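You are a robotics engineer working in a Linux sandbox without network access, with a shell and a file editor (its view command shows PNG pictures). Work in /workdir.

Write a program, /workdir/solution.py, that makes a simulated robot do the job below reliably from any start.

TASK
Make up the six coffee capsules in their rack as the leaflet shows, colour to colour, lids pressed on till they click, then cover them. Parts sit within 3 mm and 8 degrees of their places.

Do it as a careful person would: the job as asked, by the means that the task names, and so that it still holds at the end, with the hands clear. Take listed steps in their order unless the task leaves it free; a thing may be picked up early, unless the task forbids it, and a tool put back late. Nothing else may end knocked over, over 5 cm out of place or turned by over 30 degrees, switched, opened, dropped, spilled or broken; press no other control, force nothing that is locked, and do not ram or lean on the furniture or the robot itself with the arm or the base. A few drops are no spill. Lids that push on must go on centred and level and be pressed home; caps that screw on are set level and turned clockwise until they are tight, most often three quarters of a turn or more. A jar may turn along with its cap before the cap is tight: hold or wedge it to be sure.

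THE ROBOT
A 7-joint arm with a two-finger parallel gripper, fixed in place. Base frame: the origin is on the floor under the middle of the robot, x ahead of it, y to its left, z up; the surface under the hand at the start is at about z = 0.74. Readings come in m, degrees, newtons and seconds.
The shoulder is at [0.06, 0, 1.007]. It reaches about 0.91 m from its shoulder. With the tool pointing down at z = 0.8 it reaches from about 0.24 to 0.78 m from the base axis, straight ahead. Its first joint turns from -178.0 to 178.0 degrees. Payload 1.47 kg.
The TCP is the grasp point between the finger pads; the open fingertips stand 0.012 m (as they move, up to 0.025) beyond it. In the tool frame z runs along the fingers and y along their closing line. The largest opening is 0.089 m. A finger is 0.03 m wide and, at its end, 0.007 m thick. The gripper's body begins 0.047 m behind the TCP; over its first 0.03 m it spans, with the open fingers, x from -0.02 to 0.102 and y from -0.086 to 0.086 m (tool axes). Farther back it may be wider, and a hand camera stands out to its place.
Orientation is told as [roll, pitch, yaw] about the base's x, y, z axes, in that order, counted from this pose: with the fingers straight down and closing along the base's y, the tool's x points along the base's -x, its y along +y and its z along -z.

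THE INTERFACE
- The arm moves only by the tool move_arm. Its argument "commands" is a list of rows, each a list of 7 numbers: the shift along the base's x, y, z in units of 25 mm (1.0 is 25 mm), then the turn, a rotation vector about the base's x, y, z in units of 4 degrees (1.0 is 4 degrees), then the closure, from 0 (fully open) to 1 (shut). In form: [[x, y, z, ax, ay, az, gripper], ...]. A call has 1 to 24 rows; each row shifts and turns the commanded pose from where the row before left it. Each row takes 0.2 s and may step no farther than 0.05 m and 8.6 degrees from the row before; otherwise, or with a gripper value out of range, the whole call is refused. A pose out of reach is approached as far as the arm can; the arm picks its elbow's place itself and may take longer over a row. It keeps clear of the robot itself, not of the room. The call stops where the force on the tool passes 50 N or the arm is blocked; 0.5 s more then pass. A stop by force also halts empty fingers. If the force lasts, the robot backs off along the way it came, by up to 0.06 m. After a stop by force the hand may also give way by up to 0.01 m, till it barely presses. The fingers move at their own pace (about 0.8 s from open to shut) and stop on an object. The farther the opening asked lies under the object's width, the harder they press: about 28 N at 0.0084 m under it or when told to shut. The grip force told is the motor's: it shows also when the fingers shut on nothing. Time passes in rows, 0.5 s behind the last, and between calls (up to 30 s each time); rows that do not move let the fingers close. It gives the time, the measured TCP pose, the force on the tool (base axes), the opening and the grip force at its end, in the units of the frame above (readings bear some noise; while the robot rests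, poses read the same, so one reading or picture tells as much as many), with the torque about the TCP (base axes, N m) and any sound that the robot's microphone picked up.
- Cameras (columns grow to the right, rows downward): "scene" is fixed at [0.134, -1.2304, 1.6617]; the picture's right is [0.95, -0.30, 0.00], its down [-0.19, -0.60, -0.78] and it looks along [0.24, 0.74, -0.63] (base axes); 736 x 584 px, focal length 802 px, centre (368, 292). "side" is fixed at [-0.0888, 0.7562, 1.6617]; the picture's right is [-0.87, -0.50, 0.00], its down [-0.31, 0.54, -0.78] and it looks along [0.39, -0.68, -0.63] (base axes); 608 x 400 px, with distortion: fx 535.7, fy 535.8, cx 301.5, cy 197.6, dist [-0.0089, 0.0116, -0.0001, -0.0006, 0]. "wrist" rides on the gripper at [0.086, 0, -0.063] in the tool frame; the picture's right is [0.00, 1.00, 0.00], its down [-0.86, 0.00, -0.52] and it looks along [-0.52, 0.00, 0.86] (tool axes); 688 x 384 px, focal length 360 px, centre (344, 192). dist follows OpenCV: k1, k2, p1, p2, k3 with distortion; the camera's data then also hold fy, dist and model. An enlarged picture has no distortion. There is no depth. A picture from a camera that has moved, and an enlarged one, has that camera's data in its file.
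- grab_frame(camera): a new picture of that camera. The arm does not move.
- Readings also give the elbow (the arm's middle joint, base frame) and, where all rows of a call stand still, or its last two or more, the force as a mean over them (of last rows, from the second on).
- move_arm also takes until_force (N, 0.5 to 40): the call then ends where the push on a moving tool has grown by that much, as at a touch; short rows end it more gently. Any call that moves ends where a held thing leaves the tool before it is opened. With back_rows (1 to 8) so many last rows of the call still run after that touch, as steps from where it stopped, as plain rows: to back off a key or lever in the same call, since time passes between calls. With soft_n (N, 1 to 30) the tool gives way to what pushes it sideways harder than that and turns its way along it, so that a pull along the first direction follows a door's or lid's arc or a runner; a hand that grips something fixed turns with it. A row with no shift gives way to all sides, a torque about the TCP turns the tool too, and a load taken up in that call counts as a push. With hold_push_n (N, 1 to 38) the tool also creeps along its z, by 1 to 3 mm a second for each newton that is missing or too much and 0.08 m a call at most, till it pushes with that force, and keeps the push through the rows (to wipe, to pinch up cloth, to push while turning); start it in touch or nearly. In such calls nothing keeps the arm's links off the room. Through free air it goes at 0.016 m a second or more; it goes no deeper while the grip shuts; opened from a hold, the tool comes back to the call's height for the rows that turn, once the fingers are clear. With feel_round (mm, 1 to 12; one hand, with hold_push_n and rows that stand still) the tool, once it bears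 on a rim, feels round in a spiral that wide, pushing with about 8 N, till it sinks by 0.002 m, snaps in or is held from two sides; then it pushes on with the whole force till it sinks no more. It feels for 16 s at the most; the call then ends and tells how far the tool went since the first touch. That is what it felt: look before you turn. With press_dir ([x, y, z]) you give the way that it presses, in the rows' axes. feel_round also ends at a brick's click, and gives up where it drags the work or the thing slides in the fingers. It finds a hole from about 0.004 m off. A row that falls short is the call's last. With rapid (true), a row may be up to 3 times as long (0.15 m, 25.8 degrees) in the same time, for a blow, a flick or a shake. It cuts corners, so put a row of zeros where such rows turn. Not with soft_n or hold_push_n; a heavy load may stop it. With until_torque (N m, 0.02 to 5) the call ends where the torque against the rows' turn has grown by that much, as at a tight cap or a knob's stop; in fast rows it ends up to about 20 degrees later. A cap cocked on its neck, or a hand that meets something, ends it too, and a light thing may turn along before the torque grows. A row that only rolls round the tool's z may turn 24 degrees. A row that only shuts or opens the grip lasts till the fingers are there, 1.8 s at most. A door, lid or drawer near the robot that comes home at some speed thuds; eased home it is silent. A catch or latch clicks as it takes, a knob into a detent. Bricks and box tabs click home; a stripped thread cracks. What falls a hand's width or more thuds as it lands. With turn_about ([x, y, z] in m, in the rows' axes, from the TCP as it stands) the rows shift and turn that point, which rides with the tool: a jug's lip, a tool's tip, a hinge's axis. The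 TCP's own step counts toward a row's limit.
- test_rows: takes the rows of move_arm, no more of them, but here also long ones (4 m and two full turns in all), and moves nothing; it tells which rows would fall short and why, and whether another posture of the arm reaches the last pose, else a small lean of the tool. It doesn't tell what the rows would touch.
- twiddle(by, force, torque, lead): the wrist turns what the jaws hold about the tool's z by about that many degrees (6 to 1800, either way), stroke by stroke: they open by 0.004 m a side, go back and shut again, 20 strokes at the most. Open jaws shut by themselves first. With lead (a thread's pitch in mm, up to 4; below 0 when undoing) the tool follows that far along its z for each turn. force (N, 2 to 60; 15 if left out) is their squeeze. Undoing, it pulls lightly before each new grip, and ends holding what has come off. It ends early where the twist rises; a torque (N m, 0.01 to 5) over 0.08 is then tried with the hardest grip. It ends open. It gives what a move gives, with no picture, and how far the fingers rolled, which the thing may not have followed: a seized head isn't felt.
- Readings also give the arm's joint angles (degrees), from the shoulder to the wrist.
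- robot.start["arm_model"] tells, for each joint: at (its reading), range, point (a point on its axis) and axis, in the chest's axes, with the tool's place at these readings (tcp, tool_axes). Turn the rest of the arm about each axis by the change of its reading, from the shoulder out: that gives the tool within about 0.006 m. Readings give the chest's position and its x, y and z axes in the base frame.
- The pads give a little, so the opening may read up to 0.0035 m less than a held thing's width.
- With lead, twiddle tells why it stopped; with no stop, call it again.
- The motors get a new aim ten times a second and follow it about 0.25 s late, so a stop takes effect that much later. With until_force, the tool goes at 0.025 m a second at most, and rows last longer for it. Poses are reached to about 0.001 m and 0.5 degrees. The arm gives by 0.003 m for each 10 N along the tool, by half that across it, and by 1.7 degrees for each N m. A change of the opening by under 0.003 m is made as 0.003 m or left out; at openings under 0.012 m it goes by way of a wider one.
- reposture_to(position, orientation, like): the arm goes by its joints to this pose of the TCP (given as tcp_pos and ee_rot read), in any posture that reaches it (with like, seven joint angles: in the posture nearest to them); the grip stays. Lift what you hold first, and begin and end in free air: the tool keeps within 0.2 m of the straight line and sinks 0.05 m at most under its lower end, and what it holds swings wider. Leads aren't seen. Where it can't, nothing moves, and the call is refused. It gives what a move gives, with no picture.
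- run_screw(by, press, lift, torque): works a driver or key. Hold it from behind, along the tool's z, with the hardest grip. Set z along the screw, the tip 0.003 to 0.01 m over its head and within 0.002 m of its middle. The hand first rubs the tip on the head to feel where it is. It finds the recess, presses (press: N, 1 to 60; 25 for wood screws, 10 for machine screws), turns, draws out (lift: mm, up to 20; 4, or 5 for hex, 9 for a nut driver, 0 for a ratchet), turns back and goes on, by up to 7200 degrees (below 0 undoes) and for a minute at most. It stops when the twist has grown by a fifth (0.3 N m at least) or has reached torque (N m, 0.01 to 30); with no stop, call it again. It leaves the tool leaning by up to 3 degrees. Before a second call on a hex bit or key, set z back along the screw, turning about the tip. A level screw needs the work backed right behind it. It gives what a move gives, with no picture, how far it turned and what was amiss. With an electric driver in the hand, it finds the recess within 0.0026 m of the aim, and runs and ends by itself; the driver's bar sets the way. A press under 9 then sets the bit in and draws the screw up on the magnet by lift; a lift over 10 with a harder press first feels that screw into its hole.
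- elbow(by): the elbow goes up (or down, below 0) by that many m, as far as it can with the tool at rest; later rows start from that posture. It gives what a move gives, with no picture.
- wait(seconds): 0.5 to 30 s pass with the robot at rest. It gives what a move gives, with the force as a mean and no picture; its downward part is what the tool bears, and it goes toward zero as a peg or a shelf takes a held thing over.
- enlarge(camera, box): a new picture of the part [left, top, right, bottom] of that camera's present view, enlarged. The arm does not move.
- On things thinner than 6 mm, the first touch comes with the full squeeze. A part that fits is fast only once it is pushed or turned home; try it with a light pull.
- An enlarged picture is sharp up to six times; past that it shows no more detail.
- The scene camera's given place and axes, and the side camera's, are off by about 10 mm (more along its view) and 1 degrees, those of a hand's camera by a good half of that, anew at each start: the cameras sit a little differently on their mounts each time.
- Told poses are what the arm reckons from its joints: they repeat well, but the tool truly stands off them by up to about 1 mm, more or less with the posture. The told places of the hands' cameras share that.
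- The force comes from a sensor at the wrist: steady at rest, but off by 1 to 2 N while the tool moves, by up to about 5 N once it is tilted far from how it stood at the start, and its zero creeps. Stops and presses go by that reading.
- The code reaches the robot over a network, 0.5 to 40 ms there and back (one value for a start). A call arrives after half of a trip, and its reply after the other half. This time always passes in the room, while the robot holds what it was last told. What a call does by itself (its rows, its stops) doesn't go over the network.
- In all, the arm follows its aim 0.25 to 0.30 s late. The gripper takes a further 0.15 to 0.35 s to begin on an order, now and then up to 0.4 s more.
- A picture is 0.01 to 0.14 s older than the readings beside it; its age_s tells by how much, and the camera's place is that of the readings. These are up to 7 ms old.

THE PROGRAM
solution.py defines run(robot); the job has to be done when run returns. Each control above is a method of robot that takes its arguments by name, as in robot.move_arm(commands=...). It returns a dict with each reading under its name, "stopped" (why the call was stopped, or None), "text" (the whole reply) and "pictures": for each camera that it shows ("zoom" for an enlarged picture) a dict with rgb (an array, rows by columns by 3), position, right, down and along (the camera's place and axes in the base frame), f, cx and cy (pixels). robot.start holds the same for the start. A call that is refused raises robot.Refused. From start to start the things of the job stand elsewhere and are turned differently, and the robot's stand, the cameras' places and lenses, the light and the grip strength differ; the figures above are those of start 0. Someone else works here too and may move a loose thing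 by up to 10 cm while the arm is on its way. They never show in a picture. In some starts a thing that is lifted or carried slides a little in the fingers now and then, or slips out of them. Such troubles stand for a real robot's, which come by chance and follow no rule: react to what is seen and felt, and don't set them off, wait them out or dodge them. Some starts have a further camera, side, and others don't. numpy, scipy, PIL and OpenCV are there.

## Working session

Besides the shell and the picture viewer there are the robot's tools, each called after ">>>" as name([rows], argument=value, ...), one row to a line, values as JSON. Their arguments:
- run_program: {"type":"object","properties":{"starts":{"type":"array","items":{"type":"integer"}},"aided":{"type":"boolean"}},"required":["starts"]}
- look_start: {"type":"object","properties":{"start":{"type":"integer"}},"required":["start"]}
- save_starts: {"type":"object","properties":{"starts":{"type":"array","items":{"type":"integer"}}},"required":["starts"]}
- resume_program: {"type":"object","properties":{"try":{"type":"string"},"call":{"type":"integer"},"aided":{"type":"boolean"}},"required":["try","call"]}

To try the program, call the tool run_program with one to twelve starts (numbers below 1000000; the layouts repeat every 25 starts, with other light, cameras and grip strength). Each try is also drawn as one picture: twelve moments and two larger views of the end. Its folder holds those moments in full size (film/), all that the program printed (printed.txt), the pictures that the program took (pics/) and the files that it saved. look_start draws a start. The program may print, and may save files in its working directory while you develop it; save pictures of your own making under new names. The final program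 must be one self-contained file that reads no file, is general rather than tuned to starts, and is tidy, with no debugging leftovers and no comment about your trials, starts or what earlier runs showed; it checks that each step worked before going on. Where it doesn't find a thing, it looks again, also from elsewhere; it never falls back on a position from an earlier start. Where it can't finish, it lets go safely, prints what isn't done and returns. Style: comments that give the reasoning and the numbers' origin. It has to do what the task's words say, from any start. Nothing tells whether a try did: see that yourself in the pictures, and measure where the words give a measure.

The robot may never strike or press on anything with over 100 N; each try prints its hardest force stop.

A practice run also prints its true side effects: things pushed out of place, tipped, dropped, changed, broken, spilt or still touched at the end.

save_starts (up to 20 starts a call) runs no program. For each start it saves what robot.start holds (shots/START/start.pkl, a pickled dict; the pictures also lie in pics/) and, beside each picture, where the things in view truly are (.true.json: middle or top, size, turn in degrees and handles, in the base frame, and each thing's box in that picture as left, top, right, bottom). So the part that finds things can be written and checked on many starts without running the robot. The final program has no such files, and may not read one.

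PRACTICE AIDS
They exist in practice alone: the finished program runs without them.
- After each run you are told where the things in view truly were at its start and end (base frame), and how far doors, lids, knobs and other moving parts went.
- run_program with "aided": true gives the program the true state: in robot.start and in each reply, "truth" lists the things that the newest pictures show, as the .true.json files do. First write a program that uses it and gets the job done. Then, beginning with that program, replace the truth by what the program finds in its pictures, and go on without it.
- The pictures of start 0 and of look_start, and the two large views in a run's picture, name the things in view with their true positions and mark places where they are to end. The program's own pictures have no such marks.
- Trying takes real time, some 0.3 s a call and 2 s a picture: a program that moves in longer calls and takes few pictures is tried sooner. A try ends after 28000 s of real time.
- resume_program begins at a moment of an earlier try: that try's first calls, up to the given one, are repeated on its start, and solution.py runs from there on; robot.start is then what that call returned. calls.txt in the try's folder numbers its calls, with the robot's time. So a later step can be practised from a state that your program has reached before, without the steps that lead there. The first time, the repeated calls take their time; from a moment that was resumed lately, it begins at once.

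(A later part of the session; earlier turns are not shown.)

```bash
cd /workdir/dev && wc -l *.py && cat p1_head.py p2_vision.py
```

```text
    40 base0.py
    13 build.py
    57 dbg.py
    14 ex1.py
    16 ex2.py
    24 ex3.py
    23 ex4.py
    56 ex5.py
    36 ex6.py
    26 ex7.py
    26 ex8.py
    36 ex9.py
    44 lib.py
    60 m1.py
    13 m2.py
   175 p1_head.py
   466 p2_vision.py
   129 p3_hand.py
   174 p4_scene.py
   151 p5_stray.py
    91 p6_arm.py
   562 p7_job.py
     8 show.py
     7 t_cover.py
    29 t_dims.py
    25 t_parts.py
    14 t_place.py
    23 t_rack.py
    14 t_stray.py
    75 v0.py
    12 v1.py
    36 v2.py
    12 v3.py
  2487 total
"""Make up six coffee capsules in their rack, then put the cover over them.

The order is the leaflet's: all cups, all pads, all lids, the cover. Everything
is found with the wrist camera, whose mount is first calibrated on the rack's
printed rings. Each part is looked at before it is taken, measured again in the
fingers above its place, set down by feel and checked afterwards.

Lengths are in metres, angles in degrees unless a name says otherwise.
"""
from dataclasses import dataclass, replace
from functools import cached_property
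from itertools import chain, combinations, permutations

import cv2
import numpy as np
from scipy.ndimage import gaussian_filter1d, map_coordinates
from scipy.optimize import least_squares
from scipy.sparse import coo_matrix
from scipy.sparse.csgraph import dijkstra
from scipy.spatial import ConvexHull, cKDTree
from scipy.spatial.transform import Rotation

# ---------------------------------------------------------------------------
# The things of the job. Sizes are measured in calibrated close-up pictures.
# ---------------------------------------------------------------------------

COLOURS = ("red", "gold", "teal")
NOMINAL_TABLE = 0.74            # from the robot's description; a touch refines it

# The rack's frame: origin in the middle of the metal block's top, y along the
# three colours, the labels toward -x.
HOLES = np.array([[x, y, 0.0] for y in (-0.066, 0.0, 0.066) for x in (-0.030, 0.030)])
HOLE_RADIUS, RING_RADIUS = 0.0185, 0.0251
BLOCK_HALF = (0.0575, 0.0955)
BLOCK_TOP = 0.0222              # above the table
HOLE_DEPTH = 0.012              # the holes end on the wooden base
BASE_X, BASE_HALF_Y = (-0.089, 0.069), 0.107

# The cover's frame: origin in the middle of its lower rim, y along its length.
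COVER_HALF = (0.0623, 0.1003)
COVER_HEIGHT, KNOB_TOP = 0.0367, 0.058

# The leaflet's frame: origin in the middle of its foot, x away from the reader.
LEAFLET_HALF, LEAFLET_LENGTH, LEAFLET_SLOPE = 0.21, 0.30, np.radians(65)


@dataclass(frozen=True)
class Kind:
    """A part with a round body to grip. Its frame has the origin under its foot and z along its axis."""
    name: str
    radius: float
    body: tuple                 # the heights between which that body lies
    painted: tuple              # (radius, height) of the circles where its wall's colour is seen to end
    disc: float                 # radius of the disc on its top, 0 for none
    solids: tuple               # (radius, low, high, surface) of cylinders that look like it
    tips: float                 # how far above its foot the fingertips end
    squeeze: float              # the opening asked lies so far under its width
    mouth: float                # the rim that it has to pass, above the rack's top
    seat: float                 # where its foot comes to rest, above the rack's top

    @property
    def width(self):
        return 2 * self.radius

    @property
    def middle(self):
        return UP * sum(self.body) / 2


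# A cup sinks 12 mm into the rack, so the fingers stay above that. A pad has to
# enter its cup before the fingers meet the rim. A lid is held as low as can be.
# A squeeze of 4 mm is the gentlest that still holds, 9 mm the gripper's hardest.
CUP = Kind("cup", 0.0165, (0.0, 0.026), ((0.0164, 0.0005), (0.0161, 0.0255)), 0.0,
           ((0.0163, 0.0, 0.026, "paint"), (0.0145, 0.025, 0.0261, "hollow")),
           tips=0.015, squeeze=0.004, mouth=0.0, seat=-HOLE_DEPTH)
PAD = Kind("pad", 0.0125, (0.0, 0.019), ((0.0125, 0.0038), (0.0124, 0.0147)), 0.008,
           ((0.0125, 0.0038, 0.0147, "paint"), (0.0123, 0.002, 0.017, "paper"),
            (0.011, 0.0, 0.019, "paper"), (0.008, -0.0001, 0.0191, "paint")),
           tips=0.011, squeeze=0.004, mouth=0.014, seat=-0.0087)
LID = Kind("lid", 0.020, (0.0, 0.010), ((0.020, 0.0002), (0.0195, 0.0098)), 0.0112,
           ((0.020, 0.0, 0.010, "paint"), (0.0112, 0.009, 0.0101, "foil")),
           tips=0.002, squeeze=0.004, mouth=0.014, seat=0.0092)
COVER = Kind("cover", 0.0115, (COVER_HEIGHT, KNOB_TOP), ((0.0115, COVER_HEIGHT), (0.0113, KNOB_TOP - 0.0005)), 0.0,
             ((0.0115, COVER_HEIGHT, KNOB_TOP, "paint"),),
             tips=COVER_HEIGHT + 0.004, squeeze=0.009, mouth=0.0, seat=-HOLE_DEPTH)

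UP = np.array([0.0, 0.0, 1.0])
SHOULDER = np.array([0.06, 0.0, 1.007])


def turn(axis, degrees):
    return cv2.Rodrigues(np.eye(3)["xyz".index(axis)] * np.radians(degrees))[0]


def heading(vector):
    return float(np.degrees(np.arctan2(vector[1], vector[0])))


def azimuth(point):
    return heading(point - SHOULDER)


def distance(one, other):
    """How far apart points are, seen from above."""
    return np.linalg.norm((one - other)[..., :2], axis=-1)


def wrap(degrees, period=360.0):
    return (degrees + period / 2) % period - period / 2


def ramp(values, low, high):
    return np.clip((values - low) / (high - low), 0.0, 1.0)


def circle(count):
    """Level unit vectors, evenly spread."""
    angles = (np.arange(count) + 0.5) * 2 * np.pi / count
    return np.column_stack([np.cos(angles), np.sin(angles), np.zeros(count)])


def lattice(*axes):
    return np.stack(np.meshgrid(*axes, indexing="ij"), -1).reshape(-1, len(axes))


def outside(*excesses):
    """The distance from a solid, given how far points lie beyond each pair of its faces."""
    excess = np.stack(excesses, -1)
    return np.linalg.norm(excess.clip(0), axis=-1) + excess.max(-1).clip(max=0)


def from_box(points, low, high):
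    return outside(*np.maximum(np.subtract(low, points), points - high).T)


def from_cylinder(points, radius, height):
    return outside(np.hypot(points[:, 0], points[:, 1]) - radius, np.abs(points[:, 2] - height / 2) - height / 2)


@dataclass(frozen=True, eq=False)
class Pose:
    """A frame: its origin, and its axes as columns."""
    origin: np.ndarray
    axes: np.ndarray

    @staticmethod
    def level(x, y, z, yaw=0.0):
        return Pose(np.array([x, y, z], float), turn("z", yaw))

    @property
    def yaw(self):
        return heading(self.axes[:, 0])

    @property
    def tilt(self):
        return float(np.degrees(np.arccos(np.clip(self.axes[2, 2], -1, 1))))

    def out(self, points):
        """From this frame to the one it stands in."""
        return np.asarray(points) @ self.axes.T + self.origin

    def into(self, points):
        return (np.asarray(points) - self.origin) @ self.axes

    def __matmul__(self, inner):
        return Pose(self.out(inner.origin), self.axes @ inner.axes)

    def inverse(self):
        return Pose(self.into(np.zeros(3)), self.axes.T)

    def nudged(self, change):
        """Shifted and turned (radians) along its own axes."""
        return self @ Pose(np.asarray(change[:3]), cv2.Rodrigues(np.array(change[3:6], float))[0])


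# ---------------------------------------------------------------------------
# Pictures
# ---------------------------------------------------------------------------

BEIGE = np.array([172.0, 157.0, 124.0])     # the table top, until its tint is measured
SHADES = (*COLOURS, "wood", "pale", "dark")


class View:
    """A wrist picture with the camera's corrected pose and its colour maps.

    Colours are judged as log ratios against the table top, which takes out the
    exposure and the colour cast. In (warm, yellow) the paints lie at about red
    (0.85, -0.1), gold (0.2, 0.6), teal (-0.7, -0.25); the knob at (0.16, 0.2);
    paper, metal and the clear cover between (-0.03, -0.05) and (-0.06, -0.15).
    """

    def __init__(self, picture, mount, tint, fingertip=None):
        self.picture = picture  #DBG
        told = np.column_stack([picture["right"], picture["down"], picture["along"]])
        self.told = Pose(np.array(picture["position"], float), Rotation.from_matrix(told).as_matrix())
        self.camera = self.told.nudged(mount)
        self.rgb = np.asarray(picture["rgb"], np.float32)
        self.tint = np.asarray(tint, np.float32)
        self.focal = picture["f"]
        self.centre = np.array([picture["cx"], picture["cy"]])
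        self.size = np.array(self.rgb.shape[1::-1])
        self.finger_row = self.size[1] if fingertip is None else self.project(fingertip)[1]

    def project(self, points, camera=None):
        local = (camera or self.camera).into(points)
        return local[..., :2] / np.maximum(local[..., 2:], 1e-3) * self.focal + self.centre

    def rays(self, pixels):
        local = np.concatenate([(pixels - self.centre) / self.focal, np.ones_like(pixels[..., :1])], -1)
        return local @ self.camera.axes.T

    def on_plane(self, pixel, z):
        """Where a pixel's ray meets the level plane at z; None if it never does."""
        ray = self.rays(pixel)
        return self.camera.origin + ray * (z - self.camera.origin[2]) / ray[2] if ray[2] < -0.1 else None

    def contains(self, pixels, margin=1.0):
        return ((pixels > margin) & (pixels < self.size - margin)).all(-1)

    def shows(self, point, radius):
        """Whether a ball lies whole in the picture, above the fingers."""
        pixel, size = self.project(point), radius * self.pixels_per_metre(point)
        return self.contains(pixel, size) and pixel[1] + size < self.finger_row

    def pixels_per_metre(self, point):
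        return self.focal / max(self.camera.into(point)[2], 0.02)

    @staticmethod
    def sample(image, pixels):
        if image.ndim == 3:
            return np.stack([View.sample(image[..., k], pixels) for k in range(3)], -1)
        return map_coordinates(image, [pixels[..., 1] - 0.5, pixels[..., 0] - 0.5], order=1, mode="nearest")

    def read(self, image, points):
        return self.sample(image, self.project(points))

    def tones(self, blur):
        """Warmth, yellowness and lightness, all zero on the bare table."""
        # The offset of 5 % keeps the grain of dark pixels from looking coloured.
        logs = np.log(cv2.GaussianBlur(self.rgb, (0, 0), blur) / self.tint + 0.05)
        warm, yellow, light = logs[..., 0] - logs[..., 1], logs[..., 1] - logs[..., 2], logs[..., 1]
        table = (np.hypot(warm, yellow) < 0.04) & (light > -0.5)
        return warm, yellow, light - (np.median(light[table]) if table.mean() > 0.02 else 0.0)

    @cached_property
    def maps(self):
        """For each paint and material, from 0 to 1, how surely a pixel shows it."""
        warm, yellow, _ = self.tones(0.5)
        maps = {"red": ramp(warm - np.maximum(yellow, 0), 0.22, 0.42),
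                "gold": ramp(yellow - 0.4 * np.abs(warm), 0.19, 0.35),
                "teal": ramp(-warm - 0.3 * np.abs(yellow), 0.12, 0.28)}
        plain = np.clip(1 - sum(maps.values()), 0, 1)
        # The tints of the pale materials need more smoothing.
        warm, yellow, light = self.tones(1.2)
        wood = plain * ramp(np.hypot(warm - 0.18, yellow - 0.22), 0.16, 0.08) * ramp(light, -1.2, -0.9)
        lit = ramp(light, -1.3, -0.9)
        grey = ramp(-(warm + yellow), 0.03, 0.08) * ramp(warm, -0.25, -0.15)
        return {**maps, "wood": wood, "pale": (plain - wood) * lit, "dark": (plain - wood) * (1 - lit),
                "table": ramp(np.hypot(warm, yellow), 0.06, 0.03) * ramp(light, -0.5, -0.3),
                "clear": grey * ramp(light, -0.9, -0.7),
                "paper": grey * ramp(light, -0.25, -0.05)}


# ---------------------------------------------------------------------------
# Fitting outlines to edges
# ---------------------------------------------------------------------------

@dataclass
class Outline:
    """Points of a thing's frame at which a map should fall from 1 to 0."""
    points: np.ndarray
    tangents: np.ndarray
    inner: np.ndarray           # for each point, one on the side where the map is 1

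    @staticmethod
    def join(pieces):
        return Outline(*(np.vstack([np.broadcast_to(piece[k], piece[0].shape) for piece in pieces])
                         for k in range(3)))

    def only(self, keep):
        return Outline(self.points[keep], self.tangents[keep], self.inner[keep])

    def moved(self, pose):
        return Outline(pose.out(self.points), self.tangents @ pose.axes.T, pose.out(self.inner))

    def in_picture(self, view, pose):
        """Its pixels, and the unit normals there that point away from the inner side."""
        pixels = view.project(pose.out(self.points))
        along = view.project(pose.out(self.points + 1e-4 * self.tangents)) - pixels
        normals = along[:, ::-1] * [1, -1] / np.linalg.norm(along, axis=1, keepdims=True).clip(1e-9)
        side = ((pixels - view.project(pose.out(self.inner))) * normals).sum(1)
        return pixels, normals * np.where(side < 0, -1.0, 1.0)[:, None]


def find_edges(view, image, pose, outline, reach):
    """Search across an outline for its edges: (points, edge pixels, normals).

    The map picks the right edge; the plain colour step beside it gives its place
    to a fraction of a pixel, free of the map's thresholds.
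    """
    pixels, normals = outline.in_picture(view, pose)
    span = max(reach * view.pixels_per_metre(pose.origin), 2.0) + 2.0
    steps = np.arange(-span, span + 0.01, 0.5)
    lines = pixels[:, None] + normals[:, None] * steps[:, None]
    fall = -gaussian_filter1d(view.sample(image, lines), 2.0, axis=1, order=1, mode="nearest")
    best = (fall * (1 - 0.5 * (steps / span) ** 2))[:, 4:-4].argmax(1) + 4
    rows = np.arange(len(best))
    found = (fall[rows, best] > 0.06) & view.contains(lines[rows, best], 2.5)

    colours = view.sample(view.rgb, lines)
    step = colours[rows, best - 4] - colours[rows, best + 4]
    slope = -gaussian_filter1d((colours * step[:, None]).sum(-1), 1.4, axis=1, order=1, mode="nearest")
    peak = np.where(np.abs(np.arange(len(steps)) - best[:, None]) <= 3, slope, -np.inf).argmax(1)
    left, middle, right = (slope[rows, peak + k] for k in (-1, 0, 1))
    shift = np.clip(0.5 * (left - right) / np.minimum(left - 2 * middle + right, -1e-6), -1, 1)
    edges = pixels + normals * (steps[peak] + 0.5 * shift)[:, None]
    return outline.points[found], edges[found], normals[found]


def fit_pose(views, pose, outlines, slack, reaches):
    """Move a pose until its outlines lie on the pictures' edges.

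    outlines(view, pose) lists (map, Outline) pairs. slack tells how far the pose
    may be off along and about (radians) its own axes; zero holds that freedom.
    reaches are the search widths, coarse to fine. Gives the pose and the share
    of the outline that ended within a pixel of an edge.
< truncated lines 363-378 >
...uss-Newton; an edge counts for less the farther off it is.
        tolerated = max(0.25 * reach * np.median([view.pixels_per_metre(pose.origin) for view in views]), 0.6)
        for _ in range(4):
            miss = misses(state)
            slopes = np.column_stack([(misses(state + 0.01 * unit) - miss) / 0.01 for unit in np.eye(len(state))])
            weighted = slopes.T / (1 + (miss / tolerated) ** 2)
            state = state - np.linalg.solve(weighted @ slopes + np.eye(len(state)), weighted @ miss + state)
        pose = first.nudged(state @ basis)
        visible = sum(view.contains(view.project(pose.out(outline.points))).sum() for view, _, outline in sought)
        share = (np.abs(misses(state)) < 1.0).sum() / max(visible, 1)
    return pose, share


def contrast(view, pose, pairs, offset=0.0015):
    """How fully the maps are 1 just inside the outlines and 0 just outside: 1 at best."""
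    steps = []
    for image, outline in pairs:
        pixels, normals = outline.in_picture(view, pose)
        across = normals * max(offset * view.pixels_per_metre(pose.origin), 1.5)
        step = view.sample(image, pixels - across) - view.sample(image, pixels + across)
        steps.append(step * view.contains(pixels))
    return float(np.concatenate(steps).mean())


def round_outline(kind, eye):
    """The edges of a part's colour, as seen from the point eye of its frame."""
    out = circle(40)
    round_about = np.cross(UP, out)
    wall_seen = out @ eye > kind.radius
    (_, low), (_, high) = kind.painted
    pieces = []
    for (radius, z), end_seen in zip(kind.painted, (eye[2] < low, eye[2] > high)):
        rim = out * radius + UP * z
        if kind is PAD:         # a band between plain ends
            keep = out @ eye > kind.radius + 0.25 * np.hypot(*eye[:2])
            pieces.append((rim[keep], round_about[keep], out[keep] * kind.radius + UP * (low + high) / 2))
        else:                   # painted all over, so only the silhouette shows
            keep = wall_seen != end_seen
            pieces.append((rim[keep], round_about[keep], kind.middle))
    away = np.hypot(*eye[:2])
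    if away > 0.4 * abs(eye[2] - low):
        grazing = np.degrees(np.arccos(min(kind.radius / away, 1.0)))
        heights = np.arange(low + 0.002, high - 0.001, 0.004)[:, None]
        for side in (-1, 1):
            flank = turn("z", heading(eye) + side * grazing)[:, 0] * kind.painted[1][0]
            pieces.append((flank + UP * heights, UP, UP * heights))
    top = UP * kind.body[1]
    if kind.disc and eye[2] > top[2] + 0.25 * away:
        pieces.append((out * kind.disc + top, round_about, out * kind.disc * (0.5 if kind is PAD else 1.5) + top))
    return Outline.join(pieces)


def cover_outline(eye, sure):
    """The cover's silhouette: a wall's upper edge, or its lower one where its outside shows.

    A wall seen from outside is so clear that its edge is not a sure one.
    """
    pieces = []
    for axis in (0, 1):
        across, along = np.eye(3)[axis], np.eye(3)[1 - axis]
        length = COVER_HALF[1 - axis] - 0.006
        for side in (-1, 1):
            wall_seen = side * eye[axis] > COVER_HALF[axis]
            if not (sure and wall_seen):
                level = UP * (0.0 if wall_seen else COVER_HEIGHT)
                edge = side * COVER_HALF[axis] * across + np.arange(-length, length, 0.008)[:, None] * along
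                pieces.append((edge + level, along, level))
    return Outline.join(pieces)


# ---------------------------------------------------------------------------
# Parts, and finding those that stand on the table
# ---------------------------------------------------------------------------

SAME_SPOT = 0.022               # two parts on the table cannot be nearer than a pad's width


@dataclass(eq=False)
class Part:
    kind: Kind
    colour: str                 # "wood" for the cover, by its knob
    pose: Pose
    score: float = 1.0          # how well it matched the picture
    standing: bool = True       # upright on the table, ready to be taken to its place

    def __str__(self):
        return "cover" if self.kind is COVER else f"{self.colour} {self.kind.name}"

    @property
    def sort(self):
        return self.kind, self.colour

    @property
    def middle(self):
        return self.pose.out(self.kind.middle)

    @property
    def hull(self):
        """Points on its outside, in its own frame."""
        if self.kind is not COVER:
            return np.vstack([circle(12) * self.kind.radius + UP * z for z in self.kind.body])
        # Where the cover is known by its knob alone, it may be turned any way.
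        corner = circle(24) * np.hypot(*COVER_HALF)
        rim = np.clip(corner * 2, [*np.negative(COVER_HALF), 0], [*COVER_HALF, 0]) if self.standing else corner
        return np.vstack([rim, rim + UP * COVER_HEIGHT])

    def gaps(self, points):
        """How far these points are from it."""
        local = self.pose.into(points)
        gaps = from_cylinder(local, self.kind.radius, self.kind.body[1])
        if self.kind is COVER:
            return np.minimum(gaps, from_box(local, self.hull.min(0), self.hull.max(0)))
        return gaps

    def outlines(self, view, pose):
        eye = pose.into(view.camera.origin)
        pairs = [(view.maps[self.colour], round_outline(self.kind, eye))]
        return pairs + [(view.maps["clear"], cover_outline(eye, sure=True))] if self.kind is COVER else pairs

    def is_gone_from(self, view):
        """Whether a picture shows its spot, but none of its colour there."""
        wall = self.pose.out(circle(12) * 0.7 * self.kind.radius + self.kind.middle)
        return view.shows(self.middle, self.kind.radius) and view.read(view.maps[self.colour], wall).mean() < 0.1


def patches(view, image, z, least, most):
    """The centre pixels of a map's patches whose area on the plane z is within limits (m^2)."""
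    _, _, stats, centres = cv2.connectedComponentsWithStats((image > 0.5).astype(np.uint8))
    for area, centre in zip(stats[1:, cv2.CC_STAT_AREA], centres[1:] + 0.5):
        point = view.on_plane(centre, z)
        if point is not None and area >= 12 and least < area / view.pixels_per_metre(point) ** 2 < most:
            yield centre


def find_parts(view, table, wanted):
    """The cups, pads and lids that stand upright on the table, at the points that wanted() allows."""
    guesses = []
    for colour in COLOURS:
        # From half a pad's disc up to two lids.
        for centre in patches(view, view.maps[colour], table + 0.012, 6e-5, 3e-3):
            if not wanted(view.on_plane(centre, table + 0.012)):
                continue
            # A pad's patch is either its disc or its band.
            for kind, z in ((CUP, 0.014), (LID, 0.006), (PAD, 0.019), (PAD, 0.0)):
                part = Part(kind, colour, Pose.level(*view.on_plane(centre, table + z)[:2], table))
                part.pose, _ = fit_pose([view], part.pose, part.outlines, (0.01, 0.01, 0, 0, 0, 0),
                                        (0.007, 0.003, 0.0015))
                part.score = contrast(view, part.pose, part.outlines(view, part.pose))
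                guesses.append(part)
    found = []
    for part in sorted(guesses, key=lambda part: -part.score):
        if part.score > 0.55 and all(distance(part.middle, other.middle) > SAME_SPOT for other in found):
            found.append(part)
    return found


def find_cover(view, floor):
    """The cover that rests at the height floor, by its wooden knob and its outline; None if it is not seen."""
    def clearness(pose, offset):
        walls = cover_outline(pose.into(view.camera.origin), sure=False)
        return contrast(view, pose, [(view.maps["clear"], walls)], offset)

    found = []
    for centre in patches(view, view.maps["wood"], floor + KNOB_TOP, 2e-4, 1.2e-3):
        knob = view.on_plane(centre, floor + KNOB_TOP - 0.008)
        guesses = [Pose.level(*knob[:2], floor, yaw) for yaw in range(0, 180, 5)]
        cover = Part(COVER, "wood", max(guesses, key=lambda pose: clearness(pose, 0.012)))
        cover.pose, _ = fit_pose([view], cover.pose, cover.outlines, (0.005, 0.005, 0, 0, 0, 0.1), (0.01, 0.005, 0.002))
        # Reflections in its top hide part of the outline, so half the contrast counts as full.
        cover.score = min(2 * clearness(cover.pose, 0.003), 1.0)
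        found.append(cover)
    return max((cover for cover in found if cover.score > 0.55), key=lambda cover: cover.score, default=None)


# ---------------------------------------------------------------------------
# The rack and the leaflet
# ---------------------------------------------------------------------------

def ring_outlines(rows, filled):
    """The outer edges of the six rings; if filled, less what capsules would hide."""
    def outlines(view, pose):
        eye, out, pairs = pose.into(view.camera.origin), circle(36), []
        for index, hole in enumerate(HOLES):
            ring = Outline.join([(hole + out * RING_RADIUS, np.cross(UP, out), hole)])
            if filled:
                sight = ring.points + (eye - ring.points) * np.array([0.006, 0.012, 0.018])[:, None, None] / eye[2]
                gaps = np.linalg.norm((sight[:, :, None] - HOLES)[..., :2], axis=-1)
                ring = ring.only(gaps.min((0, 2)) > LID.radius + 0.003)
            pairs.append((view.maps[rows[index // 2]], ring))
        return pairs
    return outlines


def find_rack(view, top, orders, filled=False):
    """The best rack in a picture: (score, pose, colours of the rows).

    Any two patches of one colour that lie a hole's pitch apart may be a row.
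    """
    best = (0.0, None, None)
    for colour in COLOURS:
        spots = [view.on_plane(centre, top) for centre in patches(view, view.maps[colour], top, 4e-4, 3e-3)]
        for one, other in combinations(spots, 2):
            middle, across = (one + other) / 2, other - one
            if abs(np.linalg.norm(across) - 2 * HOLES[1, 0]) > 0.009:
                continue
            row = Pose.level(*middle, heading(across * np.sign(across @ (middle - SHOULDER))))
            for rows in orders:
                outlines = ring_outlines(rows, filled)
                pose = row @ Pose.level(0, -HOLES[2 * rows.index(colour), 1], 0)
                pose, _ = fit_pose([view], pose, outlines, (0.01, 0.01, 0.01, 0, 0, 0.1), (0.008, 0.004, 0.002))
                best = max(best, (contrast(view, pose, outlines(view, pose)), pose, rows), key=lambda found: found[0])
    return best


def calibrate(pictures, tint, top, rows):
    """The camera's mount error and the rack's pose, from pictures all round it.

    The rack stands still while the hand turns, so one correction of the mount
    has to bring the rings of all pictures to the same place. The block's top,
    known from a touch, fixes the camera's place along the tool.
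    """
    sightings = []
    for picture in pictures:
        view = View(picture, np.zeros(6), tint)
        score, pose, _ = find_rack(view, top, [rows])
        if score > 0.35:
            outlines = ring_outlines(rows, False)
            pose, _ = fit_pose([view], pose, outlines, (0.01, 0.01, 0.01, 0.03, 0.03, 0.03), (0.003, 0.0015))
            found = [find_edges(view, image, pose, ring, 0.001) for image, ring in outlines(view, pose)]
            sightings.append((view, pose, *(np.vstack(column) for column in zip(*found))))
    if len(sightings) < 4:
        return None

    def misses(state):
        rack, mount = Pose.level(state[0], state[1], top, state[2]), state[3:]
        pixels = [((view.project(rack.out(points), view.told.nudged(mount)) - edges) * normals).sum(1)
                  for view, _, points, edges, normals in sightings]
        # The mount is told to be off by some 6 mm and 0.6 degrees.
        return np.concatenate([*pixels, mount[:3] / 0.006, mount[3:] / 0.01])

    first = sightings[0][1]
    fit = least_squares(misses, [*first.origin[:2], first.yaw, *np.zeros(6)], loss="soft_l1", f_scale=0.5,
                        x_scale=[1e-3, 1e-3, 0.3, 1e-3, 1e-3, 1e-3, 3e-3, 3e-3, 3e-3])
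    CAL.append((len(sightings), np.median(np.abs(fit.fun))))  #DBG
    if np.median(np.abs(fit.fun)) > 1.5:
        return None
    return fit.x[3:], Pose.level(fit.x[0], fit.x[1], top, fit.x[2])


def table_tint(picture):
    """The commonest of a picture's beige colours."""
    rgb = cv2.blur(np.asarray(picture["rgb"], np.float32), (5, 5))[::4, ::4].reshape(-1, 3) + 1.0
    ratios = -np.diff(np.log(rgb / BEIGE))
    beige = (np.abs(ratios) < 0.15).all(1) & (rgb[:, 1] > 0.6 * BEIGE[1])
    if beige.mean() < 0.05:
        return BEIGE
    counts, *bounds = np.histogram2d(*ratios[beige].T, bins=15, range=[(-0.15, 0.15)] * 2)
    peak = np.unravel_index(cv2.blur(counts, (2, 2)).argmax(), counts.shape)
    near = np.linalg.norm(ratios - [bounds[k][peak[k]] for k in (0, 1)], axis=1) < 0.04
    return np.median(rgb[beige & near], axis=0)


def leaflet_outlines(view, pose):
    """Its foot and the lower half of its sides."""
    rising, sideways = np.array([np.cos(LEAFLET_SLOPE), 0, np.sin(LEAFLET_SLOPE)]), np.array([0.0, 1.0, 0.0])
    foot = np.linspace(-0.95, 0.95, 30)[:, None] * LEAFLET_HALF * sideways
    spine = np.linspace(0.02, 0.5, 15)[:, None] * LEAFLET_LENGTH * rising
    sides = [(spine + side * LEAFLET_HALF * sideways, rising, spine) for side in (-1, 1)]
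    return [(1 - view.maps["table"], Outline.join([(foot, sideways, foot + 0.02 * rising), *sides]))]


def find_leaflet(views, table, around):
    """The leaflet's pose, or None. Its foot is the one long line with table before and paper behind."""
    cell = 0.005
    steps = np.arange(-150, 151) * cell
    ground = lattice(around[0] + steps, around[1] + steps, [table])
    votes, seen = np.zeros(len(ground)), np.zeros(len(ground))
    for view in views:
        pixels = view.project(ground)
        paper, bare = (view.sample(view.maps[name], pixels) * view.contains(pixels) for name in ("paper", "table"))
        votes += paper - bare
        seen += paper + bare
    plan = (votes / (seen + 0.5)).reshape(len(steps), -1).astype(np.float32)
    patch = lattice(steps[95:-95], steps[95:-95], [0.0])
    best = (0.0, None)
    for yaw in azimuth(around) + np.arange(-90, 91, 2):
        behind, aside, _ = Pose.level(0, 0, 0, yaw).into(patch).T
        inside = (behind > 0) & (behind < 0.04) & (np.abs(aside) < LEAFLET_HALF)
        border = (np.abs(behind - 0.005) < 0.035) & (np.abs(aside) < LEAFLET_HALF + 0.04) & ~inside
        kernel = (inside / inside.sum() - border / border.sum()).reshape(len(steps) - 190, -1) / 2
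        match = cv2.filter2D(plan, -1, kernel, borderType=cv2.BORDER_CONSTANT)
        best = max(best, (match.max(), Pose.level(*ground[match.argmax()], yaw)), key=lambda found: found[0])
    CAL.append(best[0])  #DBG
    if best[0] < 0.4:
        return None
    return fit_pose(views, best[1], leaflet_outlines, (0.01, 0.01, 0, 0, 0, 0.05), (0.015, 0.008, 0.004))[0]


CAL = []  #DBG
```

```bash
cd /workdir/dev && sed -n 125,160p p2_vision.py; cat p3_hand.py p4_scene.py
```

```text
    to a fraction of a pixel, free of the map's thresholds.
    """
    pixels, normals = outline.in_picture(view, pose)
    span = max(reach * view.pixels_per_metre(pose.origin), 2.0) + 2.0
    steps = np.arange(-span, span + 0.01, 0.5)
    lines = pixels[:, None] + normals[:, None] * steps[:, None]
    fall = -gaussian_filter1d(view.sample(image, lines), 2.0, axis=1, order=1, mode="nearest")
    best = (fall * (1 - 0.5 * (steps / span) ** 2))[:, 4:-4].argmax(1) + 4
    rows = np.arange(len(best))
    found = (fall[rows, best] > 0.06) & view.contains(lines[rows, best], 2.5)

    colours = view.sample(view.rgb, lines)
    step = colours[rows, best - 4] - colours[rows, best + 4]
    slope = -gaussian_filter1d((colours * step[:, None]).sum(-1), 1.4, axis=1, order=1, mode="nearest")
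    peak = np.where(np.abs(np.arange(len(steps)) - best[:, None]) <= 3, slope, -np.inf).argmax(1)
    left, middle, right = (slope[rows, peak + k] for k in (-1, 0, 1))
    shift = np.clip(0.5 * (left - right) / np.minimum(left - 2 * middle + right, -1e-6), -1, 1)
    edges = pixels + normals * (steps[peak] + 0.5 * shift)[:, None]
    return outline.points[found], edges[found], normals[found]


def fit_pose(views, pose, outlines, slack, reaches):
    """Move a pose until its outlines lie on the pictures' edges.

    outlines(view, pose) lists (map, Outline) pairs. slack tells how far the pose
    may be off along and about (radians) its own axes; zero holds that freedom.
    reaches are the search widths, coarse to fine. Gives the pose and the share
    of the outline that ended within a pixel of an edge.
    """
    slack = np.asarray(slack, float)
    basis = np.diag(slack)[slack > 0]
    first, state, share = pose, np.zeros(len(basis)), 0.0
    for reach in reaches:
        sought = [(view, *pair) for view in views for pair in outlines(view, pose)]
        found = [(view, *find_edges(view, image, pose, outline, reach)) for view, image, outline in sought]

# ---------------------------------------------------------------------------
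# The hand
# ---------------------------------------------------------------------------

WIDEST = 0.0889
FINGERS_DOWN = np.diag([-1.0, 1.0, -1.0])
LEANS = range(-30, 61, 10)      # beyond these the camera or the wrist comes down on the table
TRAVEL_HEIGHT = 0.068           # the lowest point on a journey clears the knob, the tallest loose thing


class Trouble(Exception):
    """A step did not work out; the message says what was seen or felt."""


def finger_reach(gap):
    """How far the fingertips stand beyond the TCP, from touches at these openings."""
    return float(np.interp(gap, [0.0, 0.025, 0.033, 0.040, 0.049, 0.058, 0.071, 0.089],
                           [0.025, 0.0255, 0.0253, 0.0244, 0.0232, 0.022, 0.019, 0.013]))


def hand_points(gap):
    """Points on the hand's outside, in the tool frame."""
    tip, half, width = finger_reach(gap), gap / 2, np.linspace(-0.015, 0.015, 5)
    sides = np.array([-1.0, 1.0])
    return np.vstack([
        lattice(width, np.outer(sides, [half, half + 0.007]).ravel(), [tip + 0.001, tip - 0.008]),
        lattice(width, sides * (half + 0.016), [tip - 0.015, tip - 0.028]),
        lattice(width[::2], sides * (half + 0.030), [-0.012]),                  # the linkage
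        lattice(width[::2], sides * (half + 0.045), [-0.025, -0.05]),
        lattice([-0.02, 0.02], np.linspace(-0.07, 0.07, 5), [-0.05, -0.08]),    # the body
        lattice([0.05, 0.075, 0.105], sides * 0.018, [-0.047, -0.08]),          # the camera
        lattice([-0.055], sides * 0.04, [-0.09, -0.14]),                        # the box at its back
        *(circle(8) * 0.055 - UP * back for back in (0.12, 0.19, 0.26))])       # the wrist


@dataclass(frozen=True, eq=False)
class Stance:
    """A pose of the tool whose closing line is level.

    A lean above zero swings the fingers toward the camera's side.
    """
    point: np.ndarray
    yaw: float
    lean: float = 0.0

    @staticmethod
    def of(pose):
        yaw = heading(pose.axes[:, 1]) - 90
        along = turn("z", -yaw) @ pose.axes[:, 2]
        return Stance(pose.origin, yaw, float(np.degrees(np.arctan2(-along[0], -along[2]))))

    @staticmethod
    def from_polar(bearing, radius, z, swing, lean=0.0):
        return Stance(Pose.level(*SHOULDER[:2], z, bearing).out([radius, 0, 0]), bearing + swing, lean)

    @property
    def polar(self):
        """The same round the shoulder. At a swing of 180 the camera is outermost and the last joint at 0."""
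        bearing = azimuth(self.point)
        return np.array([bearing, distance(self.point, SHOULDER), self.point[2], (self.yaw - bearing) % 360, self.lean])

    @cached_property
    def pose(self):
        return Pose(self.point, turn("z", self.yaw) @ turn("y", self.lean) @ FINGERS_DOWN)

    @property
    def reachable(self):
        """By the arm model, the wrist bends 0.247 behind the TCP, 0.076 off its axis, within 0.645 of the shoulder."""
        x, y, z = self.pose.into(SHOULDER)
        _, radius, _, swing, _ = self.polar
        return np.hypot(np.hypot(x, y) - 0.076, z + 0.247) < 0.636 and radius > 0.185 and 30 <= swing <= 330

    def is_near(self, other, apart=0.002, degrees=1.0):
        turned = np.hypot(wrap(self.yaw - other.yaw), self.lean - other.lean)
        return np.linalg.norm(self.point - other.point) < apart and turned < degrees

    def shifted(self, by):
        return replace(self, point=self.point + by)

    def backed(self, by):
        return self.shifted(-by * self.pose.axes[:, 2])

    def way_to(self, goal, stride):
        """Stances in even steps round the shoulder: clear of the robot and of the wrist's stop."""
        change = goal.polar - self.polar
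        arc = np.radians(change[0]) * max(self.polar[1], goal.polar[1])
        # A row may turn by 8.6 degrees.
        count = max(np.linalg.norm([arc, *change[1:3]]) / stride, np.hypot(change[0] + change[3], change[4]) / 8.0)
        return [Stance.from_polar(*(self.polar + change * share))
                for share in np.linspace(0, 1, int(count) + 2)[1:]]


def pinch(part, yaw, lean, aside):
    """The stance that holds a standing part, that far aside from the middle of the fingers."""
    kind, tips = part.kind, part.kind.tips
    if lean:
        # Leaning fingers dip with one corner, so they take it near that corner, 2 mm above what is below.
        aside = -0.009 * min(lean / 20, 1)
        tips = kind.body[0] + 0.002 + (0.015 + aside) * np.sin(np.radians(lean))
    stance = Stance(part.pose.out(UP * tips), yaw, lean)
    return stance.shifted(-stance.pose.axes @ [aside, 0, finger_reach(kind.width)])


def clasp(part, yaw, lean, aside, overlap):
    """The stance in which the fingers reach that far over the flanks of a part, however it lies."""
    stance = Stance(part.middle, yaw, lean)
    flank = np.ptp(part.kind.body) / 2 * abs(stance.pose.axes[:, 2] @ part.pose.axes[:, 2])
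    return stance.shifted(-stance.pose.axes @ [aside, 0, finger_reach(part.kind.width) + flank - overlap])


def righting_lean(kind, held):
    """The lean at which a part, held as it is, comes upright. A pad may stand on either end."""
    axis = held.axes[:, 2]
    lean = float(np.degrees(np.arctan2(axis[0], -axis[2])))
    # Of the ways round, the one nearest to the middle of the leans that the hand can take.
    middle = (LEANS[0] + LEANS[-1]) / 2
    return middle + wrap(lean - middle, 180 if kind is PAD else 360)


def tilt_left(kind, held):
    """How far from upright a part, held as it is, stays at the best lean."""
    lean = righting_lean(kind, held)
    return max(LEANS[0] - lean, lean - LEANS[-1], 0.0)


def upright(load, foot, yaw):
    """The stance in which a held part stands upright with its foot at that point."""
    stance = Stance(foot, yaw, righting_lean(load.kind, load.pose))
    return stance.shifted(-stance.pose.axes @ load.pose.origin)
# ---------------------------------------------------------------------------
# What is known of the table
# ---------------------------------------------------------------------------

@dataclass(eq=False)
class Place:
    """Where one part belongs; spot is in the rack's frame."""
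    kind: Kind
    colour: str
    spot: np.ndarray
    filled: bool = False
    clicked: bool = False

    @property
    def sort(self):
        return self.kind, self.colour


class Scene:
    def __init__(self, rack, rows):
        self.table = NOMINAL_TABLE
        self.rack, self.rows = rack, rows
        self.leaflet = self.field = None
        self.loose = []                         # the parts that are not in their places yet
        # In the leaflet's order. A row's far hole comes first, so that no part passes over a finished one.
        self.places = [Place(kind, rows[index // 2], HOLES[index])
                       for kind in (CUP, PAD, LID) for index in (1, 3, 5, 0, 2, 4)]
        self.places.append(Place(COVER, "wood", np.zeros(3)))

    # -- The parts -------------------------------------------------------------

    def open_places(self, sort):
        return [place for place in self.places if place.sort == sort and not place.filled]

    def waiting(self, sort):
        """The loose parts of a kind and colour; if more seem to be there than can be, the surest."""
        parts = sorted((part for part in self.loose if part.sort == sort), key=lambda part: -part.score)
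        return parts[:len(self.open_places(sort))]

    def lacks(self, sort):
        return len(self.waiting(sort)) < len(self.open_places(sort))

    def seated(self, place):
        """The part as it would sit in that place."""
        return Part(place.kind, place.colour, self.rack @ Pose.level(*place.spot[:2], place.kind.seat))

    @property
    def placed(self):
        return [self.seated(place) for place in self.places if place.filled]

    def update(self, view, seen):
        """Take over the standing parts that a picture shows, and forget those that it shows to be gone."""
        self.loose = [part for part in self.loose if not part.is_gone_from(view)]
        for part in seen:
            rivals = [other for other in self.loose if distance(part.middle, other.middle) < SAME_SPOT]
            # What was examined from three sides, or told from another kind more surely, is known better.
            if all(other.standing and (other.sort == part.sort or other.score < part.score) for other in rivals):
                self.loose = [part] + [other for other in self.loose if other not in rivals]

    def admit(self, part):
        """Take over a part that has been examined: it may have come to rest in its place by itself."""
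        self.loose = [other for other in self.loose
                      if other.colour != part.colour or np.linalg.norm(other.middle - part.middle) > SAME_SPOT / 2]
        for place in self.open_places(part.sort):
            # The task's 3 mm and 8 degrees. What is in a cup is seen less well, and cannot be mended anyway.
            off, tilt = (0.006, 25) if part.kind is PAD else (0.003, 8)
            if np.linalg.norm(part.middle - self.seated(place).middle) < off and part.pose.tilt < tilt:
                place.filled = True
                return
        part.standing = part.pose.tilt < 8 and abs(part.middle[2] - part.kind.middle[2] - self.table) < 0.003
        if part.standing:
            part.pose = Pose.level(*part.middle[:2], self.table)
        self.loose.append(part)

    # -- The table top ---------------------------------------------------------

    def mark_field(self):
        """Wherever things stand, and between them, there is table."""
        corners = self.rack.out(lattice(BASE_X, (-BASE_HALF_Y, BASE_HALF_Y), [0.0]))
        self.field = ConvexHull(np.vstack([corners, *(part.pose.out(part.hull) for part in self.loose)])[:, :2])

    def within_field(self, points):
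        """How far points lie inside the field's border."""
        return -(points[..., :2] @ self.field.equations[:, :2].T + self.field.equations[:, 2]).max(-1)

    def ground(self, cell):
        """Points on the table, over the field and a little beyond."""
        spans = [np.arange(low - 0.1, high + 0.1, cell) for low, high in zip(self.field.min_bound, self.field.max_bound)]
        points = lattice(*spans, [self.table])
        return points[self.within_field(points) > -0.1]

    def is_in_front(self, point):
        """Whether a part could be there: within reach, and not where the leaflet is."""
        x, y, _ = self.leaflet.into(point) if self.leaflet else (-1, 0, 0)
        return distance(point, SHOULDER) < 0.92 and (x < 0 or abs(y) > LEAFLET_HALF)

    def is_open_table(self, point):
        x, y, _ = self.rack.into(point)
        return self.is_in_front(point) and not (BASE_X[0] < x < BASE_X[1] and abs(y) < BASE_HALF_Y)

    # -- Keeping clear ---------------------------------------------------------

    def gaps(self, points, besides=None):
        """How far each point is from anything but the table top and the part besides."""
        local = self.rack.into(points)
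        # The robot's column is some 0.13 thick.
        gaps = [distance(points, SHOULDER) - 0.09,
                from_box(local, (BASE_X[0], -BASE_HALF_Y, -1), (BASE_X[1], BASE_HALF_Y, -HOLE_DEPTH)),
                from_box(local, (-BLOCK_HALF[0], -BLOCK_HALF[1], -1), (*BLOCK_HALF, 0))]
        gaps += [part.gaps(points) for part in self.loose + self.placed if part is not besides]
        if self.leaflet:
            x, y, z = self.leaflet.into(points).T
            sine, cosine = np.sin(LEAFLET_SLOPE), np.cos(LEAFLET_SLOPE)
            gaps.append(outside(z * cosine - x * sine, np.abs(y) - LEAFLET_HALF, z - LEAFLET_LENGTH * sine) - 0.003)
        return np.min(gaps, axis=0)

    def room(self, stances, shape, besides=None):
        """The least gap of a shape in the tool frame at these stances; below zero if one is out of reach."""
        if not all(stance.reachable for stance in stances):
            return -1.0
        return self.gaps(np.vstack([stance.pose.out(shape) for stance in stances]), besides).min()

    def route(self, start, goal, shape):
        """The corners of a clear way: up, across and down; if need be higher, or nearer the robot."""
        def room_between(here, there):
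            return self.room([here, *here.way_to(there, 0.015)], shape)

        hang = max(end.point[2] - end.pose.out(shape)[:, 2].min() for end in (start, goal))
        lowest = max(start.point[2], goal.point[2], self.table + TRAVEL_HEIGHT + hang)
        inner = min(start.polar[1], goal.polar[1])
        # No leg needs more room than the end that it touches has.
        ends = [min(self.gaps(end.pose.out(shape)).min(), 0.015) - 0.002 for end in (start, goal)]
        for rise in (0.0, 0.04, 0.1, 0.2):
            for widest in (np.inf, inner, max(inner - 0.1, 0.3)):
                corners = [Stance.from_polar(bearing, min(radius, widest), lowest + rise, swing, lean)
                           for bearing, radius, _, swing, lean in (start.polar, goal.polar)] + [goal]
                legs = [leg for leg in zip([start] + corners, corners, (ends[0], max(min(ends), 0.0), ends[1]))
                        if not leg[0].is_near(leg[1])]
                if all(room_between(here, there) >= needed for here, there, needed in legs):
                    return [there for _, there, _ in legs]
        raise Trouble("there is no clear way")

    def track(self, start, goal, part):
        """Stances from start to goal that carry a part over bare table as far as can be.

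        What falls on the table stays upright. What falls on other things tips
        over, and in a wrong cup or off the table it is lost.
        """
        cell = 0.012
        ground = self.ground(cell)
        risk = 0.15 + ramp(self.gaps(ground) - part.kind.radius, 0.02, 0.0)
        risk += 3 * ramp(self.within_field(ground), 0.02, -0.02)
        risk += 3 * ramp(distance(ground, SHOULDER), *np.add(max(start.polar[1], goal.polar[1], 0.66), (0.0, 0.02)))
        for place in self.places:
            if place.kind is part.kind and place not in self.open_places(part.sort):
                risk += 3 * ramp(distance(ground, self.rack.out(place.spot)), 0.04, 0.02)

        one, other = cKDTree(ground).query_pairs(2.3 * cell, output_type="ndarray").T
        costs = distance(ground[one], ground[other]) * (risk[one] + risk[other])
        first, last = (distance(ground, end.point).argmin() for end in (start, goal))
        _, nexts = dijkstra(coo_matrix((costs, (one, other)), shape=[len(ground)] * 2).tocsr(),
                            directed=False, indices=last, return_predecessors=True)
        nodes = [first]
        while nexts[nodes[-1]] >= 0:
            nodes.append(nexts[nodes[-1]])

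        path = np.vstack([start.point, gaussian_filter1d(ground[nodes], 0.7, axis=0, mode="nearest")[1:-1], goal.point])
        gone = np.append(0, np.cumsum(distance(path[1:], path[:-1]) + 1e-9))
        stances = []
        for share in np.linspace(0, 1, int(gone[-1] / 0.027) + 2)[1:]:
            _, _, z, swing, lean = start.polar + (goal.polar - start.polar) * share
            point = np.array([*(np.interp(share * gone[-1], gone, path[:, k]) for k in (0, 1)), z])
            stances.append(Stance(point, azimuth(point) + swing, lean))
        return stances
```

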